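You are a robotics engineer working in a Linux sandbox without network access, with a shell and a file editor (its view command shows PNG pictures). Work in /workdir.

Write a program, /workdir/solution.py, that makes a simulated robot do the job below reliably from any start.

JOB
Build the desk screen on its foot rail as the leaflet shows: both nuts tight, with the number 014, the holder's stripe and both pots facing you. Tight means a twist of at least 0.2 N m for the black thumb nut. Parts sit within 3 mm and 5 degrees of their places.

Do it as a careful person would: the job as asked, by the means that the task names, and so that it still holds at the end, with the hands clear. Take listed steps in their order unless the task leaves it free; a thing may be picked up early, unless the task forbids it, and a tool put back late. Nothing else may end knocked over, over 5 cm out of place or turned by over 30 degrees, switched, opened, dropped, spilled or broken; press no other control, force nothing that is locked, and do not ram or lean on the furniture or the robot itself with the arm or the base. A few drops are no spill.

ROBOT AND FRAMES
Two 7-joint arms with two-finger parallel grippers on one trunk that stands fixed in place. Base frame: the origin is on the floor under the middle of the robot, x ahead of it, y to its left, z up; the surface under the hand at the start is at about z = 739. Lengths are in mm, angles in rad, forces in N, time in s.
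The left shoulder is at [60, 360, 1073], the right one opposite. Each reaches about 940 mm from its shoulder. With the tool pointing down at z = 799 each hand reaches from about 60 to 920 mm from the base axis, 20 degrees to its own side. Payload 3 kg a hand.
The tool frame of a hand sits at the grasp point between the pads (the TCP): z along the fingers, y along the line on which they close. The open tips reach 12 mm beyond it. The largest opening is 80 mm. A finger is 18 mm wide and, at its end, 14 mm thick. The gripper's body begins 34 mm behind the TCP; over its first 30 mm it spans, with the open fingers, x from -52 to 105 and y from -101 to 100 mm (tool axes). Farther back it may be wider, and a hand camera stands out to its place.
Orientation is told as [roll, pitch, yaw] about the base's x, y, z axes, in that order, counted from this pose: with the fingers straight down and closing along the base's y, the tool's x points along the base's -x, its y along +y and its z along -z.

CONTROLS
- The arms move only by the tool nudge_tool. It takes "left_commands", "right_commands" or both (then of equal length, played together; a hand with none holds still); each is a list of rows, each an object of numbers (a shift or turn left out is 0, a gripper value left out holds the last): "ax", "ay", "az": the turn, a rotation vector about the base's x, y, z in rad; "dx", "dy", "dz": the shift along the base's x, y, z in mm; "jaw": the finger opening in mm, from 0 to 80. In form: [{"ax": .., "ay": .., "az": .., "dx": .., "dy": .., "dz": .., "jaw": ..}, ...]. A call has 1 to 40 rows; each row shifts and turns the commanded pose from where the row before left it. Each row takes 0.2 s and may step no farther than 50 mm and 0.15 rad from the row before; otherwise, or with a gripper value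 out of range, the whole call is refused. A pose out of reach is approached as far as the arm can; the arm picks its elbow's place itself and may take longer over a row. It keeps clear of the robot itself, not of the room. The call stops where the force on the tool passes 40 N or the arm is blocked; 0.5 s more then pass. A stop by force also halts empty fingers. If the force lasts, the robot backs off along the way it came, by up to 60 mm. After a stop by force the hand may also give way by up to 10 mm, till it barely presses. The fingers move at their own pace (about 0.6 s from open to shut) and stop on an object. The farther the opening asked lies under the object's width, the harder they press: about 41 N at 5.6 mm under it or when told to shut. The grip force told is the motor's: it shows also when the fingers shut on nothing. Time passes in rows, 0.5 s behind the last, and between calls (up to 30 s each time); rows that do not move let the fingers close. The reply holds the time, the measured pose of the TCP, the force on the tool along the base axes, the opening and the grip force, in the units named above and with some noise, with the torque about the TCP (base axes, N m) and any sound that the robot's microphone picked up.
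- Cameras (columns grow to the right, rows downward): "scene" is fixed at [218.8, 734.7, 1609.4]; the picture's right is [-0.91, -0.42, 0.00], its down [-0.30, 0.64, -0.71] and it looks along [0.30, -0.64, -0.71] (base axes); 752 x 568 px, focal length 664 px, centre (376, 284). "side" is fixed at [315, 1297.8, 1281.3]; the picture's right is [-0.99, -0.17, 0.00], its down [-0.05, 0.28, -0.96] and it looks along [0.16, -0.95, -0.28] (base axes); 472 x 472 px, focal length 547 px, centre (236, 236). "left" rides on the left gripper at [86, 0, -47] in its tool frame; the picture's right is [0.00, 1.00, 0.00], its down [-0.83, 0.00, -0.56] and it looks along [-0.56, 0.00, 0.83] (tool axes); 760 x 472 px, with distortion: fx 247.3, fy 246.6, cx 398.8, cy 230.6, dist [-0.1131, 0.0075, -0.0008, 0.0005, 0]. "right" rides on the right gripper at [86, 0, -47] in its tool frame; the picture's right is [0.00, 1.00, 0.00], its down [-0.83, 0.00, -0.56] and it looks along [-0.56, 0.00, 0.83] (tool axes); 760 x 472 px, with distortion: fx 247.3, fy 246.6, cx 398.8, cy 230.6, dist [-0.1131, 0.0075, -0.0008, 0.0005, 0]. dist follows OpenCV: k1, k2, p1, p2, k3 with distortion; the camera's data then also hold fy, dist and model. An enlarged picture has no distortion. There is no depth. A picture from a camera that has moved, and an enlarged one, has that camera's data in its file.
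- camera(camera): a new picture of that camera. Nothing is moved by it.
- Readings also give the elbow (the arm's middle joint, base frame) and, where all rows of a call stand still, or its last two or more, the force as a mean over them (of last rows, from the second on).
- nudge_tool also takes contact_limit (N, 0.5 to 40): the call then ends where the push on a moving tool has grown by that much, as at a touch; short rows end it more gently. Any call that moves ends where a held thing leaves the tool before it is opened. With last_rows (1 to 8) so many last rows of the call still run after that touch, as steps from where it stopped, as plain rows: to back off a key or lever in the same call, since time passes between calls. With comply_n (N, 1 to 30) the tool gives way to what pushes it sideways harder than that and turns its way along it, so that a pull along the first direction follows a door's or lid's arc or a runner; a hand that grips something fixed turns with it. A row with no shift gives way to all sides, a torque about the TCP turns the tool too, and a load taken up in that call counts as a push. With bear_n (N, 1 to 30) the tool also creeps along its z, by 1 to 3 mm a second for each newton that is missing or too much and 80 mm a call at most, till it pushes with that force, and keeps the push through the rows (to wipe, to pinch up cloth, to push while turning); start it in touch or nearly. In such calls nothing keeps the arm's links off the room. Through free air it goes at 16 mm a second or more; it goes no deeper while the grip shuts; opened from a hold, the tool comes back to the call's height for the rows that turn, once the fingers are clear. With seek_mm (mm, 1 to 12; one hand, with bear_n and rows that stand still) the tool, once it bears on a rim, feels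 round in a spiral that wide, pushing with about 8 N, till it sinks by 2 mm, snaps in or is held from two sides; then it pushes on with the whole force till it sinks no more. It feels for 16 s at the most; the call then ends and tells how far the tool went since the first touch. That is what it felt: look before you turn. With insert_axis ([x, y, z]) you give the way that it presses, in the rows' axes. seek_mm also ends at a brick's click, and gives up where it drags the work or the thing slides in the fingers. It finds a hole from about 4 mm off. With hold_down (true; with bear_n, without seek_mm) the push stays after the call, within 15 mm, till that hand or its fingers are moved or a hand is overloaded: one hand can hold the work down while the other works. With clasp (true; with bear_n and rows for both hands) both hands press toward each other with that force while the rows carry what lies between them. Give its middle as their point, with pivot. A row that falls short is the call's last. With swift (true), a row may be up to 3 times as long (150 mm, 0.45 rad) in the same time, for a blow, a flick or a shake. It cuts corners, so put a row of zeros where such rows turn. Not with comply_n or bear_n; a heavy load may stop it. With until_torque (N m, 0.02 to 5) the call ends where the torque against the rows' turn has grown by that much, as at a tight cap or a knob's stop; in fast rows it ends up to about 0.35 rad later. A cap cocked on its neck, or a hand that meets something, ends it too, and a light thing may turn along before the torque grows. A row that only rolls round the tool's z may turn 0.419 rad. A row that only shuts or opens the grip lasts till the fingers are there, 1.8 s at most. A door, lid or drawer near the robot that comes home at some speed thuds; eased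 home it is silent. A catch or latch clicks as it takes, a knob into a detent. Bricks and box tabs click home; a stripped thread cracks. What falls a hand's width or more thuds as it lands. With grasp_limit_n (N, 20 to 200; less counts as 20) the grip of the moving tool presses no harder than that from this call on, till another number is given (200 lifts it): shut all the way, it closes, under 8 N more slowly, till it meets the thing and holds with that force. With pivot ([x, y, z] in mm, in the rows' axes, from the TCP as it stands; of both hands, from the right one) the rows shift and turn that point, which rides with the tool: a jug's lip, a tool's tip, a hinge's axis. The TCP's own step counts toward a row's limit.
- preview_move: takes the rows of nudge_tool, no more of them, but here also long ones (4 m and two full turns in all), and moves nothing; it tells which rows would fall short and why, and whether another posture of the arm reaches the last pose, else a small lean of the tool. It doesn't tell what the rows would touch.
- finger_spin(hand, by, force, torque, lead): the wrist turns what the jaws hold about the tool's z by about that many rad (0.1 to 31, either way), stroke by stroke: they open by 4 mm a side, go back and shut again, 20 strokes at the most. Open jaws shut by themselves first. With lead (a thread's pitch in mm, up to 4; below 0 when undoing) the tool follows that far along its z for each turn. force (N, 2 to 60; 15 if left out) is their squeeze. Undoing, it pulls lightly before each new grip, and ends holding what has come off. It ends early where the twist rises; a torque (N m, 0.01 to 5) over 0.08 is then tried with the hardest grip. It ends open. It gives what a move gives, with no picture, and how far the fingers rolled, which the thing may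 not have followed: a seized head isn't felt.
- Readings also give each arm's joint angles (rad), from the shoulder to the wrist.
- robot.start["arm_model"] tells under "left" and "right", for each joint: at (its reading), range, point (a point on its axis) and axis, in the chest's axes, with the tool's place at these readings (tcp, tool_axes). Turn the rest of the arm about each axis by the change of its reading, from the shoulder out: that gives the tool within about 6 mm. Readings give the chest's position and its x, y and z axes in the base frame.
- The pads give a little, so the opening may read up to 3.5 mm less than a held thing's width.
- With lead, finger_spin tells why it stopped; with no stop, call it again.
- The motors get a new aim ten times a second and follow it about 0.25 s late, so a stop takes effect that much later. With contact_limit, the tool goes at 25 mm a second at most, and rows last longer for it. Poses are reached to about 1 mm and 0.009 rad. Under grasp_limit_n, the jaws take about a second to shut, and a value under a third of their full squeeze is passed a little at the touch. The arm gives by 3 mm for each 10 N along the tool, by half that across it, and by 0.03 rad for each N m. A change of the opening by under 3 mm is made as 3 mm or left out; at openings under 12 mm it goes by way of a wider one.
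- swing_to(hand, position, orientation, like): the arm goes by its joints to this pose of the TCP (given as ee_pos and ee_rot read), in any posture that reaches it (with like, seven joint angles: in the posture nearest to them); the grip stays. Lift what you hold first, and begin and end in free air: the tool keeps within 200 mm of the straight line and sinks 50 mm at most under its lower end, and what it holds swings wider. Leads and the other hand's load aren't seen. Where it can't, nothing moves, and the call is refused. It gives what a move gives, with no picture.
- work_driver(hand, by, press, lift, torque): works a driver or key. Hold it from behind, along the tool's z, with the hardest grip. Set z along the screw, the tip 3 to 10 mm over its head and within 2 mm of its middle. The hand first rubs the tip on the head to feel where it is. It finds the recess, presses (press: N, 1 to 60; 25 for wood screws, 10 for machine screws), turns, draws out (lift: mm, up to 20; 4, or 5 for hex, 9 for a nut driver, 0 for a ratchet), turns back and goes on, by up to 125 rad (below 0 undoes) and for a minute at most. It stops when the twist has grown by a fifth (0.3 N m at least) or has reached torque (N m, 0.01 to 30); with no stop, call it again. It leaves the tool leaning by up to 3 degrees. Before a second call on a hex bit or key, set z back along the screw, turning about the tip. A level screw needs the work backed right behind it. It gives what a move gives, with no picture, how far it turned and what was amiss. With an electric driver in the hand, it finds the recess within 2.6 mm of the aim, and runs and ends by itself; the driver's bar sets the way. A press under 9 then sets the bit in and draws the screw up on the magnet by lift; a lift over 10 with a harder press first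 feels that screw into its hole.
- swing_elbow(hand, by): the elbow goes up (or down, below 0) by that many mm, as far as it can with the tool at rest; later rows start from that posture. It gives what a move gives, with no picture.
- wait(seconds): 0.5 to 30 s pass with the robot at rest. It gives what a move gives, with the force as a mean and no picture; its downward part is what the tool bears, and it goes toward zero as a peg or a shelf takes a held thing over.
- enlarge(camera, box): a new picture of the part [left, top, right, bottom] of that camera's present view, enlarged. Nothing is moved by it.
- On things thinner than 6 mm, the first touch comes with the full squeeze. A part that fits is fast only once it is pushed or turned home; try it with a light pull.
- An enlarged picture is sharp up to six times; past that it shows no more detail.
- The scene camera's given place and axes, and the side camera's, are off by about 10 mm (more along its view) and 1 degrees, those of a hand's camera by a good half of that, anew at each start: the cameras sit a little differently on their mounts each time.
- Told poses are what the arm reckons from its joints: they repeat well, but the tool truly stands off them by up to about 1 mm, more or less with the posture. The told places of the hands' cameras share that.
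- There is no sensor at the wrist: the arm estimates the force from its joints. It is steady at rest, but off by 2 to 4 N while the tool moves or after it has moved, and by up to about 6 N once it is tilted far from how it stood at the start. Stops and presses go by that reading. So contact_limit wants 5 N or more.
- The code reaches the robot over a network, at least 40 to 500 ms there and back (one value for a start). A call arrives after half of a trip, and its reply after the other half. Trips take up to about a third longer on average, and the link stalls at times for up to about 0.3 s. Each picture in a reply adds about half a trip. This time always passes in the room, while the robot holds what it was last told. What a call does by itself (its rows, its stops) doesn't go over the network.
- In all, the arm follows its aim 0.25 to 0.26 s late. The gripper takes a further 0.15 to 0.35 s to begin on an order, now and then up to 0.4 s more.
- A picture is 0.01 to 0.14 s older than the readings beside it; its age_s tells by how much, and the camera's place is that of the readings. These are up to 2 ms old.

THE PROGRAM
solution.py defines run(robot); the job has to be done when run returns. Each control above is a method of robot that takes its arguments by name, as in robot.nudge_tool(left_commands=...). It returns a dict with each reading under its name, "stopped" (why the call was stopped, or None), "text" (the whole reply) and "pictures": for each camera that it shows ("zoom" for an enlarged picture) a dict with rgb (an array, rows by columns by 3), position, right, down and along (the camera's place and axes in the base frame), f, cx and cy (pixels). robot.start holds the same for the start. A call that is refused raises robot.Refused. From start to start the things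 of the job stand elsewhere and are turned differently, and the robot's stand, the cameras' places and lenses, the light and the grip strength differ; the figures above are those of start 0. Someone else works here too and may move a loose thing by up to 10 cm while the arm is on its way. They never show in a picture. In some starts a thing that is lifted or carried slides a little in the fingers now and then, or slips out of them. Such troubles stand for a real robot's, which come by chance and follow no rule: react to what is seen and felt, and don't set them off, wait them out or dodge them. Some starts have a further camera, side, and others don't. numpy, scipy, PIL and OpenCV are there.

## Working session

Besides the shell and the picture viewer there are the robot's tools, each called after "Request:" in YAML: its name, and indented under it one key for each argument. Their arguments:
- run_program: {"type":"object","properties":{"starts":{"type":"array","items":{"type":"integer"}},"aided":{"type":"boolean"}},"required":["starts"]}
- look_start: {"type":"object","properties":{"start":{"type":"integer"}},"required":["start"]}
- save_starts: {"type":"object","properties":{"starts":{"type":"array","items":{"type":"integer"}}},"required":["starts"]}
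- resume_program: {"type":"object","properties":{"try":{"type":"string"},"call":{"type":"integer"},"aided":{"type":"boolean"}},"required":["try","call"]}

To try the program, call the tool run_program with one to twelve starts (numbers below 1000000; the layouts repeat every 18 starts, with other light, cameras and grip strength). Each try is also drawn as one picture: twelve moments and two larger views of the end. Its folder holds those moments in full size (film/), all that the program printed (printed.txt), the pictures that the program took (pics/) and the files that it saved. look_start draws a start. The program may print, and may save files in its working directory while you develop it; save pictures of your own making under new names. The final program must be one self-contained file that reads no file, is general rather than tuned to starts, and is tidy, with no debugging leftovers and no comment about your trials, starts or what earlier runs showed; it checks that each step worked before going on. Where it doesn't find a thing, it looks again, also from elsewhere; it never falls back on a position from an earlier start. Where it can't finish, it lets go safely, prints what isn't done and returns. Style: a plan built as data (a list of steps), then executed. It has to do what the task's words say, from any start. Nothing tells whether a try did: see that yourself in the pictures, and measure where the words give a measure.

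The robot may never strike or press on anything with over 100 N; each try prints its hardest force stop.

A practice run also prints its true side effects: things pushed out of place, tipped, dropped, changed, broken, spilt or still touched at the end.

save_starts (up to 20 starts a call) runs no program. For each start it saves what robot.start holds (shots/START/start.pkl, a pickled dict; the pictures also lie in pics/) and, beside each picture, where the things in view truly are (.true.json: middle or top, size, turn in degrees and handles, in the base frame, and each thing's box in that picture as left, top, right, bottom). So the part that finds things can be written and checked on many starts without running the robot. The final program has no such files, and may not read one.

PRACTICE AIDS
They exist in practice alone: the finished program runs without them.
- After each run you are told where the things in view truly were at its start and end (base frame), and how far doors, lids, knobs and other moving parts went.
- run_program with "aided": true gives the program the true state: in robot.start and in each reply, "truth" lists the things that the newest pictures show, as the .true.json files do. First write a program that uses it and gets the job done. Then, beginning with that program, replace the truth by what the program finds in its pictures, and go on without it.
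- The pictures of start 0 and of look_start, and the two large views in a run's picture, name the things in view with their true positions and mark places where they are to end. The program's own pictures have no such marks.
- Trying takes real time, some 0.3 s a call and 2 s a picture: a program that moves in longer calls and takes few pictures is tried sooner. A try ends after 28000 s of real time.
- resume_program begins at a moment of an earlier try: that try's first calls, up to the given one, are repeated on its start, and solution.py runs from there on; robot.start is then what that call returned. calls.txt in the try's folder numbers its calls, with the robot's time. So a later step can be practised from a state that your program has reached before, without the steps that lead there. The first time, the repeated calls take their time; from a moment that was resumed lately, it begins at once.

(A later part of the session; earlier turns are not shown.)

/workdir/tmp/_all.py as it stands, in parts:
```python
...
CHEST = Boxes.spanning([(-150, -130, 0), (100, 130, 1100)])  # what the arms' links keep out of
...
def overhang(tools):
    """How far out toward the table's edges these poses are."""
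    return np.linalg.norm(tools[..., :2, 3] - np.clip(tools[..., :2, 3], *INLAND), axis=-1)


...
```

```bash
cd /workdir
dev/lg 032_start52 "CARRY left post" 18 "bring\|search\|MOVE" 190; echo; grep -n "thud\|fell short\|CARRY.*cup" runs/032_start57/log.txt | sed 's/  */ /g' | cut -c1-230 | head; grep survey runs/032_start57/log.txt | grep -o "^.\{12\}\|cup[^]]*\]" | sed 's/  */ /g' | tr '\n' ' ' | cut -c1-300
```

```text
[66 c35] CARRY left post: post from [646. -374. 842.] right w22.2 tilt 45>45 at [-4. 0. 182.] cost 8.2 SEAT
[77 c39] swing right dt 2.0 err 0.23
[79 c40] swing right dt 2.1 err 0.34
[87 c46] took w 22.0 F [0.7 -1.2 0.1] o002
[90 c49] REFUSED swing_to it found no way there; nothing moved
[97 c53] REFUSED swing_to it found no way there; nothing moved
[114 c65] sight off 0.8 err(-0.0 -0.0 -0.6|-0 0) shifts [-0.5 -0. 0.1] [-0.2 0.9 0. ] [-0.4 -0. 0.1] o003
[126 c74] hangs_back -0.0 o004
[129 c76] slide_in True [-0.2 -0.1 0.7 -1.4 1. 5.5]
[144 c87] study post merit 0.50 [0. -0.1 -0.3 -3.1 0. -0. ] low 0.0 err(1.1 0.4 -0.9|0 -0) o005
[144 c87] CARRY right post: post from [907. -342. 754.] right w22.2 tilt 0>0 at [3. 0. 14.] cost 16.0 to [571. -487.] up [1. 0. 0.]
[158 c95] took w 22.0 F [-0.1 1. -0.1] o006
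[171 c102] right  9 touch F [-0.6 -0.1 0.8] M [90. 70. 170.] w 22.0 
[186 c113] study post merit 0.02 [-0. -0.5 0.1 11.5 0. -0. ] low -0.0 ERR(33.1 -42.3 -71.9|0 4) o007
[186 c113] PRINT right post: the post isn't where it was
[192 c115] swing right dt 2.1 err 0.16
[198 c118] left None F [0.4 1.7 0.5] M [-210. 100. 60.] w 80.1 heard: thud
[219 c139] survey o008 size 0.923 table 739.4 [True, True] tol:57[512 49] pol:51[600 195] nut:61[846 38] nut:58[827 -382] cup:48[552 -266] cay:41[677 -277] pal:60[491 440] pal:63[477 503] po

124:[ 753 c413] stop nudge_tool left None F [ 1. -0.3 -2.6] M [130. 140. 20.] w 24.1 heard: thud
160:[1080 c563] stop nudge_tool right None F [ 1. -2.7 -0.8] M [360. 180. 80.] w 52.9 heard: thud
162:[1082 c564] PRINT top rail: the right arm stopped: fell short
[ 33 c27] s cup:47[ 609 -216] [ 796 c444]  cup!0 cay:39[ 497 -163] [ 841 c466]  cup!0 cay:37[ 497 -163] [ 885 c488]  cup!0 cay:40[ 497 -162] [1121 c592]  cup!0 cay:40[ 497 -163] [1163 c614]  cup!0 cay:41[ 497 -162] [1207 c636]  cup!0 cay:40[ 497 -163] [2573 c1251] cup!0 pod:44[864 -43] [2607 c1273] 
```

```bash
cd /workdir; ls runs | tail -15; wc -l dev/src/*; cat dev/lg; wc -l runs/032_start57/log.txt; ls runs/032_start57 | head -50
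```

```text
031_start54
031_start55
031_start56
032_start50
032_start52
032_start57
032_start58
032_start59
032_start60
032_start61
032_start62
032_start63
032_start64
032_start65
032_start66
    10 dev/src/00_head.py
   145 dev/src/10_geometry.py
   133 dev/src/20_shape.py
   133 dev/src/25_parts.py
    34 dev/src/26_steps.py
    90 dev/src/27_grips.py
   189 dev/src/30_fit.py
   236 dev/src/35_survey.py
   218 dev/src/37_find.py
   243 dev/src/40_arm.py
    71 dev/src/50_world.py
    40 dev/src/55_subject.py
   347 dev/src/60_plan.py
   492 dev/src/70_skills.py
     9 dev/src/80_run.py
  2390 total
#!/bin/bash
# lg RUN from-pattern nlines [exclude] [width]
awk -v p="$2" '$0~p{f=1} f' /workdir/runs/$1*/log.txt | grep -v "${4:-bring\|swing\|search\|MOVE}" | sed 's/  */ /g; s/\[ /[/g; s/stop nudge_tool //; s/stopped in row//; s/(\(left\|right\) hand): the force on the tool changed by as much as was asked; the/touch/' | cut -c1-${5:-170} | head -$3
413 runs/032_start57/log.txt
calls.txt
film
film.png
final.pkl
first.pkl
log.txt
o000_survey.jpg
o000_survey.pkl
o001_studypost.jpg
o001_studypost.pkl
o002_prepost.jpg
o002_prepost.pkl
o003_sightpost.jpg
o003_sightpost.pkl
o004_hangpost.jpg
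o004_hangpost.pkl
o005_studypost.jpg
o005_studypost.pkl
o006_prepost.jpg
o006_prepost.pkl
o007_sightpost.jpg
o007_sightpost.pkl
o008_hangpost.jpg
o008_hangpost.pkl
o009_studypocketrail.jpg
o009_studypocketrail.pkl
o010_prepocketrail.jpg
o010_prepocketrail.pkl
o011_studyholder.jpg
o011_studyholder.pkl
o012_preholder.jpg
o012_preholder.pkl
o013_sightholder.jpg
o013_sightholder.pkl
o014_studypanel.jpg
o014_studypanel.pkl
o015_prepanel.jpg
o015_prepanel.pkl
o016_sightpanel.jpg
o016_sightpanel.pkl
o017_hangpanel.jpg
o017_hangpanel.pkl
o018_studypocketrail.jpg
o018_studypocketrail.pkl
o019_prepocketrail.jpg
o019_prepocketrail.pkl
o020_sightpocketrail.jpg
o020_sightpocketrail.pkl
o021_hangpocketrail.jpg
o021_hangpocketrail.pkl
```

```bash
cd /workdir; cat dev/src/70_skills.py
```

```text
# ---------------------------------------------------------------- looking, carrying and fitting

SURVEY_HEIGHT = 1160.0
STATIONS = [((480, 60, 0), (480, -480, 0)), ((480, 270, 0), (480, -270, 0)), ((480, 480, 0), (480, -60, 0)),
            ((640, 500, -90), (620, -30, 90)), ((750, 330, -90), (750, -330, 90)), ((660, 260, -90), (660, -260, 90)),
            ((620, 30, -90), (640, -500, 90))]  # x, y and yaw of the left and the right hand
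PECKS = [0.7 * k ** 0.5 * turn(2.4 * k * Z) @ X for k in range(14)]  # where a part is tried, round where its seat is seen
NUT_PITCH, NUT_TORQUE = 1.0, 0.3


class Trouble(Exception):
    """A move or a check has failed."""


class Builder:
    def __init__(self, robot):
        self.robot, self.hands = robot, [Hand(robot, name) for name in ("left", "right")]
        self.world, self.surveys = World(), 0
        self.planner = Planner(self.world, self.hands)
        self.pecks = {step: itertools.cycle(PECKS) for step in PLAN}

    def other(self, hand):
        return self.hands[hand is self.hands[0]]

    # ---- moving

    @staticmethod
    def check_hold(hand):
        part = hand.load
        if part and hand.width < 1.5:
            hand.load = part.pose = None
            raise Trouble(f"the {part.kind} has slipped out of the fingers")

    def check_move(self, hand):
        self.check_hold(hand)
        if hand.stopped:
            raise Trouble(f"the {hand.name} arm stopped: {hand.stopped}")

    def go(self, hand, *path, **options):
        """A move that should meet nothing."""
        hand.move(*path, **options)
        self.check_move(hand)

    def set_out(self, hand, goal, jaw):
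        """Takes the hand out into free air. Gives the rest of a way to the goal from the posture it has there, or None."""
        if self.planner.cornered(hand):
            hand.move(hand.entry, stride=5, contact_limit=10)
        for _ in range(3):
            way = self.planner.way(hand, goal, jaw)
            if way is None:
                break
            (stage, joints), *rest = way
            if apart(hand.aim, stage)[0] > 1:
                self.go(hand, stage, stride=35)
            if np.abs(hand.joints - joints).max() < 0.4:
                return rest

    def travel(self, hand, goal, jaw=None):
        """Goes to the goal round all that is known. False if there is no way."""
        jaw = None if hand.load else jaw or OPEN
        with self.planner.attempt(hand, goal):
            way = self.set_out(hand, goal, jaw)
            if way is None:
                return False
            if jaw and abs(jaw - hand.jaw) > 1:
                hand.set_jaw(jaw)
            for stage, joints in way:
                hand.swing(stage, joints)
                self.check_move(hand)
            self.go(hand, goal, goal, stride=35)
        return True

    def reach(self, hand, goal, jaw=None):
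        if not self.other(hand).load:
            self.park(self.other(hand))
        if not self.travel(hand, goal, jaw):
            raise Trouble(f"the {hand.name} hand finds no free way")

    def park(self, hand):
        if apart(hand.aim, hand.parking)[0] > 10 and not self.travel(hand, hand.parking):
            raise Trouble(f"the {hand.name} hand finds no way to stand clear")

    def bring(self, hand, goal, **options):
        """Moves what the hand holds straight to the goal. False if it was stopped."""
        arrived = hand.move(goal @ inverse(hand.load.pose) @ hand.aim, **{"swing": 0.05, **options})
        self.check_hold(hand)
        return arrived

    # ---- looking

    def survey(self):
        """Looks the table over with both hands' cameras, each time from other places."""
        if self.world.foot:
            for hand in self.hands:
                self.park(hand)
        elif not self.surveys:
            move_together({hand: pose((*hand.pose[:2, 3], SURVEY_HEIGHT), DOWN) for hand in self.hands})
        views, shift = [], self.planner.random.uniform((-60, -50, -20), (20, 50, 20)) * (self.surveys > 0)
        for station in STATIONS:
            move_together({hand: pose(shift + (x, y, SURVEY_HEIGHT), pointing(np.radians(yaw)))
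                           for hand, (x, y, yaw) in zip(self.hands, station)})
            for hand in self.hands:
                hand.calibrate()
                views.append(hand.snap([185, 35, 615, 302]))
        move_together({hand: hand.parking for hand in self.hands})
        self.surveys += 1
        self.world.take_stock(views)
        for hand, view in zip(self.hands, views[-2:]):
            hand.mount = inverse(view.tool) @ view.camera

    def search(self):
        """Surveys the table till all parts are found, three times at the most."""
        for _ in range(3):
            self.survey()
            if sum(part.kind in KIT for part in self.world.known) == len(KIT):
                break

    def watch(self, hand, subject, count=2):
        """Close views of the subject from different sides."""
        views = []
        for _ in range(count):
            if any(self.travel(hand, tool) for tool in self.planner.viewpoints(hand, subject, views)[:3]):
                views.append(hand.look(subject.points))
                views[-1].screens = Boxes.join([views[-1].screens, self.other(hand).gripper])
        return views

    def align(self, views, seat, joint):
        """Shifts the views so that they show the seat where that is known to be."""
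        leeway = (1.5, 1.5, 1.2, 0.003, 0.003, 0.7 / seat.shape.hull.half[0, 0])
        for view in views:
            fit = fit_pose(seat.shape, seat.pose, [view], 3.5, leeway, self.world.screens(seat))
            view.shift((joint - apply(fit.pose @ inverse(seat.pose), joint)) * (fit.merit > 0.3))

    def align_on_stud(self, views, joint):
        """Shifts the views on, to the stud, which has some play in the top rail."""
        post = min((part for part in self.world.known if part.kind == "post"), key=lambda part: np.linalg.norm(part.middle - joint))
        stud = shape_of("stud", self.world.size)
        for view in views:
            fit = fit_pose(stud, post.pose, [view], 2.5, (1.5, 1.5, 0.3, 1e-4, 1e-4, 1e-4))
            view.shift((post.pose - fit.pose)[:3, 3] * (fit.support > 0.3))

    def meetings(self, part, step):
        """The points where the part meets its seats, each with that seat."""
        seats = [other for other in self.world.known if other.fixed and other.kind == step.seat]
        return [(min(seats, key=lambda seat: np.linalg.norm(seat.middle - joint)), joint)
                for joint in apply(part.pose, self.world.size * np.array(step.joints))]

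    def inspect(self, part, step=None):
        """Makes sure from near by where and how a part lies; with a step, how it sits on that step's seat."""
        world = self.world
        tiles = [other for other in world.parts if other is not part and {part.kind, other.kind} <= set(TILES)]
        kin, twins = [part] + [tile for tile in tiles if not tile.fixed], [tile for tile in tiles if tile.fixed]
        for _ in range(len(kin) + 1):
            hand = min(self.hands, key=lambda hand: np.linalg.norm(hand.chain.shoulder - part.middle)
                       + 0.3 * np.linalg.norm(hand.pose[:3, 3] - part.middle))
            self.park(self.other(hand))
            screens = world.screens(part)
            views = self.watch(hand, Subject([part], part.middle, np.inf, screens))
            if not views:
                return
            if step:
                self.align(views, *self.meetings(part, step)[0])
            finder = Finder(Survey(views, world.table, world.greys))
            fits = {other: finder.study(other, part.pose, screens, twins) for other in kin}
            seen = max(kin, key=lambda other: fits[other].evidence * (1 if other is not part else 1.3 if step else 1.05))
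            fit = fits[seen]
            if fit.merit < 0.3:
                break
            part.pose, seen.pose = seen.pose, fit.pose
            if part.pose is None:
                break
            if seen is part:
                return
        part.pose = None
        raise Trouble(f"the {part.kind} isn't where it was")

    def glance(self, hand, below=0.0):
        """A view by that hand's own camera of the held part, and of what is up to that far below it."""
        edges = hand.load.shape.edges[:, :3]
        points = apply(hand.load.pose, edges[np.linalg.norm(apply(inverse(hand.grasp), edges)[:, :2], axis=1) < 70])
        return hand.look(np.concatenate([points, points - below * Z]), 15)

    def find_held(self, hand, views, expected):
        """Fits the held part, which can only have slid or turned between the pads."""
        part = hand.load
        for slide, swing in ((4, 0.05), (15, 0.2), (50, 0.4)):
            leeway = leeway_about(expected, hand.pose[:3, 1], slide, 2.4, swing, 0.006)
            fit = search_pose(part.shape, expected, views, leeway, self.world.screens(part), hand.grasp[:3, 3])
            if fit.merit > 0.55:
                break
        return fit

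    def sight(self, hand, step=None):
        """Finds with both hands' cameras how the held part stands to its seat. Gives how far off it was."""
        part, helper, views = hand.load, self.other(hand), []
        meetings = sorted(self.meetings(part, step), key=lambda item: hand.side * item[1][1]) if step else [(part, part.middle)]
        for count, (seat, joint) in zip((2, 1), meetings):
            screens = Boxes.join([hand.boxes] + [other.opaque for other in self.world.known if other not in (part, seat)])
            new = self.watch(helper, Subject([part, seat], joint, 85, screens), count)
            new += [self.glance(hand, 2 * HOVER)] if len(meetings) == 1 else []
            if step:
                self.align(new, seat, joint)
            if step and part.kind == "nut":
                self.align_on_stud(new, joint)
            views += new
        fit = self.find_held(hand, views, part.pose)
        if fit.merit < 0.25:
            raise Trouble(f"the held {part.kind} can't be made out")
        corners = part.shape.hull.corners()[0]
        off = np.linalg.norm(apply(fit.pose, corners) - apply(part.pose, corners), axis=1).max()
        part.pose, hand.grasp = fit.pose, inverse(fit.pose) @ hand.pose
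        return off

    def hangs_back(self, hand, step, before):
        """How far the held part's joints have been pushed up in the fingers since the glance before."""
        joints, heights = self.world.size * np.array(step.joints), []
        for view in (before, self.glance(hand)):
            fit = self.find_held(hand, [view], view.tool @ inverse(hand.grasp))
            heights.append(apply(fit.pose, joints)[:, 2] - apply(view.tool @ inverse(hand.grasp), joints)[:, 2])
        return (heights[1] - heights[0]).max()

    # ---- taking and leaving

    def opening(self, part, tool, width):
        """The widest opening up to 12 mm a side that keeps the fingers off the other things."""
        openings = np.minimum(width + np.array([24, 18, 13, 8]), OPEN)
        boxes = hands_at(np.array([tool] * len(openings)), openings, BACK)
        gaps = boxes.gaps(self.world.obstacles([part])[1:], 4.0).reshape(len(openings), -1).min(1)
        return openings[np.argmax(gaps > gaps.max() - 0.5)]

    def take(self, hand, part, number):
        """Shuts the hand on the part, by the grip of that number."""
        grips = self.planner.grips(part)
        grip, width = grips.tools[number], grips.widths[number]
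        self.reach(hand, part.pose @ grip @ pose(-BACK * Z), self.opening(part, part.pose @ grip, width))
        edges = part.shape.edges[:, :3]
        view = hand.look(apply(part.pose, edges[np.linalg.norm(edges - grip[:3, 3], axis=1) < 60]))
        fit = search_pose(part.shape, part.pose, [view], leeway_about(part.pose, Z, 3, 0.5, 0.02, 0.003), self.world.screens(part))
        if fit.support < 0.35:
            raise Trouble(f"the {part.kind} isn't under the hand")
        part.pose = fit.pose
        self.go(hand, part.pose @ grip @ pose(-(BACK - 8) * Z))
        self.go(hand, part.pose @ grip @ pose(-5 * Z), stride=5, contact_limit=10)
        flat = np.ptp(part.boxes.corners()[..., 2]) < 9  # then the fingertips feel for what it lies on
        if not hand.move(shifted(part.pose @ grip, -4 * flat * Z), stride=1.5, contact_limit=7):
            self.go(hand, shifted(hand.aim, 0.6 * Z))
        hand.set_jaw(0, grasp_limit_n=30 if part.kind in POTS else 200)
        if not max(width - 5.8, 1.5) < hand.width < width + 2.5:
            raise Trouble(f"the fingers have missed the {part.kind}")
        miss = inverse(part.pose @ grip) @ hand.pose
        hand.load, hand.grip = part, number
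        hand.grasp = grip @ pose(miss[:3, 3] * (1, 0, 1), turn(rotvec(miss[:3, :3]) * Y))

    def pick(self, carry):
        self.take(carry.hand, carry.part, carry.grip)
        self.go(carry.hand, *[shifted(carry.hand.aim, rise * Z) for rise in (2, 5, 9, 14, 20, 30, BACK)])

    def release(self, hand):
        """Opens the fingers and draws them back."""
        part, hand.load = hand.load, None
        hand.set_jaw(self.opening(part, hand.pose, hand.width))
        self.go(hand, hand.aim @ pose(-BACK * Z), stride=12)

    def set_down(self, carry):
        hand, part = carry.hand, carry.part
        self.reach(hand, shifted(carry.goal, BACK * Z) @ hand.grasp)
        if tippy(part.shape, carry.rest):
            self.sight(hand)
        if self.bring(hand, shifted(carry.goal, 8 * Z), stride=5, contact_limit=8):
            self.bring(hand, shifted(carry.goal, -4 * Z), stride=1.5, contact_limit=6)
        self.release(hand)
        part.pose = carry.rest

    def hand_over(self, carry):
        self.reach(carry.hand, carry.goal @ carry.hand.grasp)
        self.sight(carry.hand)
        self.take(self.other(carry.hand), carry.part, carry.next_grip)
        self.release(carry.hand)

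    def drag(self, part):
        """Draws a part that can't be gripped into the open, under the fingertips."""
        hand, tool, shift = self.planner.drag(part)
        if hand is None:
            raise Trouble(f"there is no way to move the {part.kind}")
        with self.planner.attempt(hand, tool):
            self.reach(hand, shifted(tool, BACK * Z), jaw=2)
            self.go(hand, shifted(tool, 8 * Z), stride=5, contact_limit=10)
            hand.move(shifted(tool, -6 * Z), stride=1.5, contact_limit=6)
            self.go(hand, shifted(hand.aim, -1.5 * Z), shifted(hand.aim, shift - 2 * Z), stride=5)
            self.go(hand, shifted(hand.aim, BACK * Z), stride=12)
        part.pose = shifted(part.pose, shift)
        self.search()

    def slide_in(self, hand, step, goal):
        """Lowers the held part into its seat by feel. False if it is held up."""
        part, depth = hand.load, step.depth * self.world.size

        def height():
            return part.pose[2, 3] - goal[2, 3]
        before = self.glance(hand)
        for ahead, up, stride in ((step.ahead, 8, 5), (0, 5, 3), (0, -7, 2)):
            if not self.bring(hand, goal @ pose((0, -ahead, depth + up)), stride=stride, contact_limit=7):
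                break
        if height() > depth - 2.5 or part.kind != "nut" and self.hangs_back(hand, step, before) > 3.5:
            return False
        if part.kind == "nut":
            return True
        if height() < 9 or self.bring(hand, shifted(goal, 6 * Z), stride=5, contact_limit=12):
            self.bring(hand, shifted(goal, -3 * Z), stride=2, contact_limit=10)
        return height() < 3

    def seat(self, carry, step):
        hand, part = carry.hand, carry.part
        over = carry.goal @ pose((0, -step.ahead, step.depth * self.world.size + HOVER))
        self.reach(hand, over @ hand.grasp)
        for peck in itertools.islice(self.pecks[step], 7):
            for _ in range(3):
                off = self.sight(hand, step)
                self.bring(hand, over, stride=8)
                if off < 6:
                    break
            self.park(self.other(hand))
            if self.slide_in(hand, step, carry.goal @ pose(peck)):
                break
            self.go(hand, shifted(hand.aim, (over[2, 3] - part.pose[2, 3]) * Z), stride=8)
            self.bring(hand, over, stride=8)
        else:
            raise Trouble(f"the {part.kind} doesn't go in")
        self.pecks[step] = itertools.cycle(PECKS)
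        if part.kind == "nut":
            self.screw(hand, step, carry.goal)
        self.release(hand)
        part.pose, part.fixed = carry.goal, True
        if part.kind in MARKED or part.kind in POTS:
            self.confirm(part, step)

    def confirm(self, part, step):
        """Looks whether a part that merely rests in its seat is there, the right way round. If not, it counts as loose."""
        part.fixed = False
        self.inspect(part, step)
        if self.planner.in_place(part, step):
            part.pose, part.fixed = self.planner.place_of(step), True

    def look_in_seat(self, step):
        """Looks up on the screen for a small part that isn't on the table."""
        missing = [part for part in self.world.parts if part.kind == step.kind and part.pose is None]
        if not missing or step.kind in LONG:
            raise Trouble(f"no {step.kind} is in sight")
        missing[0].pose = self.planner.place_of(step)
        self.inspect(missing[0], step)

    # ---- the nuts

    def nut_height(self, hand, nut, step, goal):
        """How far over its place the hand's camera sees the nut on its stud."""
        nut.pose = shifted(goal, 3 * Z)
        view = hand.look(apply(nut.pose, nut.shape.edges[:, :3]))
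        self.align([view], *self.meetings(nut, step)[0])
        fit = search_pose(nut.shape, nut.pose, [view], np.array([0.7, 0.7, 4, 0.01, 0.01, 0.01]), self.world.screens(nut))
        nut.pose = fit.pose if fit.support > 0.3 else None
        if nut.pose is None:
            raise Trouble("the nut has come off its stud")
        return fit.pose[2, 3] - goal[2, 3]

    def twist(self, hand):
        """Turns what is between the fingers on with the hardest grip, till they slide round it."""
        self.go(hand, hand.aim @ pose(R=turn(-0.7 * Z)))
        hand.set_jaw(0, grasp_limit_n=200)
        hand.move(hand.aim @ pose(R=turn(0.7 * Z)), swing=0.04)

    def screw(self, hand, step, goal):
        """Runs the held nut down its stud, tightens it and makes sure that it withstands the torque."""
        nut, hand.load = hand.load, None
        home = np.r_[hand.pose[:2, 3], (goal @ self.planner.grips(nut).tools[hand.grip])[2, 3] + 1]
        hand.use("finger_spin", by=2.5, lead=NUT_PITCH, force=35)
        snug = False
        for _ in range(9):
            height = self.nut_height(hand, nut, step, goal)
            self.go(hand, pose(home + max(height, 0 if snug else 3.5) * Z, hand.aim[:3, :3]), stride=3)
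            seated = snug and height < 3
            if seated:
                self.twist(hand)
            hand.use("finger_spin", by=31, lead=NUT_PITCH, torque=NUT_TORQUE, force=35)
            snug = bool(hand.stopped)
            if seated and snug:
                break
        else:
            print(f"The {step.name} may not be tight.")
        hand.load = nut

    # ---- the steps

    def carry_out(self, carry, step):
        tool = self.planner.grips(carry.part).tools[carry.grip]
        if not carry.hand.load:
            with self.planner.attempt(carry.hand, carry.part.pose @ tool):
                self.pick(carry)
        with self.planner.attempt(carry.hand, carry.goal @ tool):
            if carry.seats:
                self.seat(carry, step)
            elif carry.next_grip is None:
                self.set_down(carry)
            else:
                self.hand_over(carry)

    def advance(self, part, step, aside=False, depth=0):
        """Takes the part one carry further, or else clears away what keeps it from that."""
        if not any(hand.load for hand in self.hands):
            if self.planner.in_place(part, step, 2.0) and not aside:
                self.confirm(part, step)
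            else:
                self.inspect(part)
        if part.fixed:
            return
        carry = self.planner.route(part, step, aside)
        if carry:
            return self.carry_out(carry, step)
        if any(hand.load for hand in self.hands):
            raise Trouble(f"there is nowhere to put the {part.kind}")
        blocker = self.planner.blocker(part, step) if depth < 3 else None
        if blocker is None:
            return self.drag(part)
        self.advance(blocker, LAST_STEP[blocker.kind], True, depth + 1)

    def next_move(self, step, tidy):
        """One move toward the end of the step. With tidy, it first moves away what the step would shut in."""
        world, planner = self.world, self.planner
        for hand in self.hands:
            if hand.load:
                own = hand.load.kind == step.kind
                return self.advance(hand.load, step if own else LAST_STEP[hand.load.kind], not own)
        if not any(part.kind == step.kind for part in world.loose):
            return self.look_in_seat(step)
        part = min((part for part in world.loose if part.kind == step.kind),
                   key=lambda part: min(50, (planner.rate_pick(part) + planner.rate_seat(part, step)).min())
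                   + min(50, planner.rate_pick(part).min()))
        for other in world.loose:
            if tidy and other is not part and planner.shut_in(other, step):
                return self.advance(other, LAST_STEP[other.kind], True)
        self.advance(part, step)

    def part_of(self, step):
        """The part that the step has built in, if it is done."""
        return next((part for part in self.world.known if part.fixed and self.planner.in_place(part, step)), None)

    def recover(self):
        """Frees the empty hands, and looks the table over if both are empty."""
        for hand in self.hands:
            if not hand.load and hand.jaw == 0:
                self.release(hand)
        if not any(hand.load for hand in self.hands):
            self.search()

    def perform(self, step):
        """Works at the step till it is done. False if it gives up."""
        troubles, upset = 0, False
        for _ in range(30):
            if self.part_of(step) or troubles > 8:
                break
            try:
                if upset:
                    self.recover()
                upset = False
                self.next_move(step, tidy=troubles < 4)
            except (Trouble, self.robot.Refused) as trouble:
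                print(f"{step.name}: {trouble}")
                troubles, upset = troubles + 1, True
        return self.part_of(step) is not None

    def review(self):
        """Looks the finished screen over for parts that later moves have knocked off. True if all is in place."""
        for step in PLAN:
            if step.kind in MARKED or step.kind in POTS:
                with suppress(Trouble):
                    self.confirm(self.part_of(step), step)
                if not self.part_of(step):
                    return False
        return True

    def stand_clear(self):
        """Sets down what the hands still hold and takes them out of the way."""
        for hand in sorted(self.hands, key=lambda hand: hand.load is None):
            with suppress(Trouble, self.robot.Refused):
                if hand.load:
                    self.advance(hand.load, LAST_STEP[hand.load.kind], True)
            with suppress(Trouble, self.robot.Refused):
                if hand.load:
                    drop = lowest(hand.load.shape, hand.load.pose) - self.world.table + 3
                    hand.move(shifted(hand.aim, -drop * Z), stride=4, contact_limit=6)
                if hand.jaw == 0:
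                    self.release(hand)
                self.park(hand)
```

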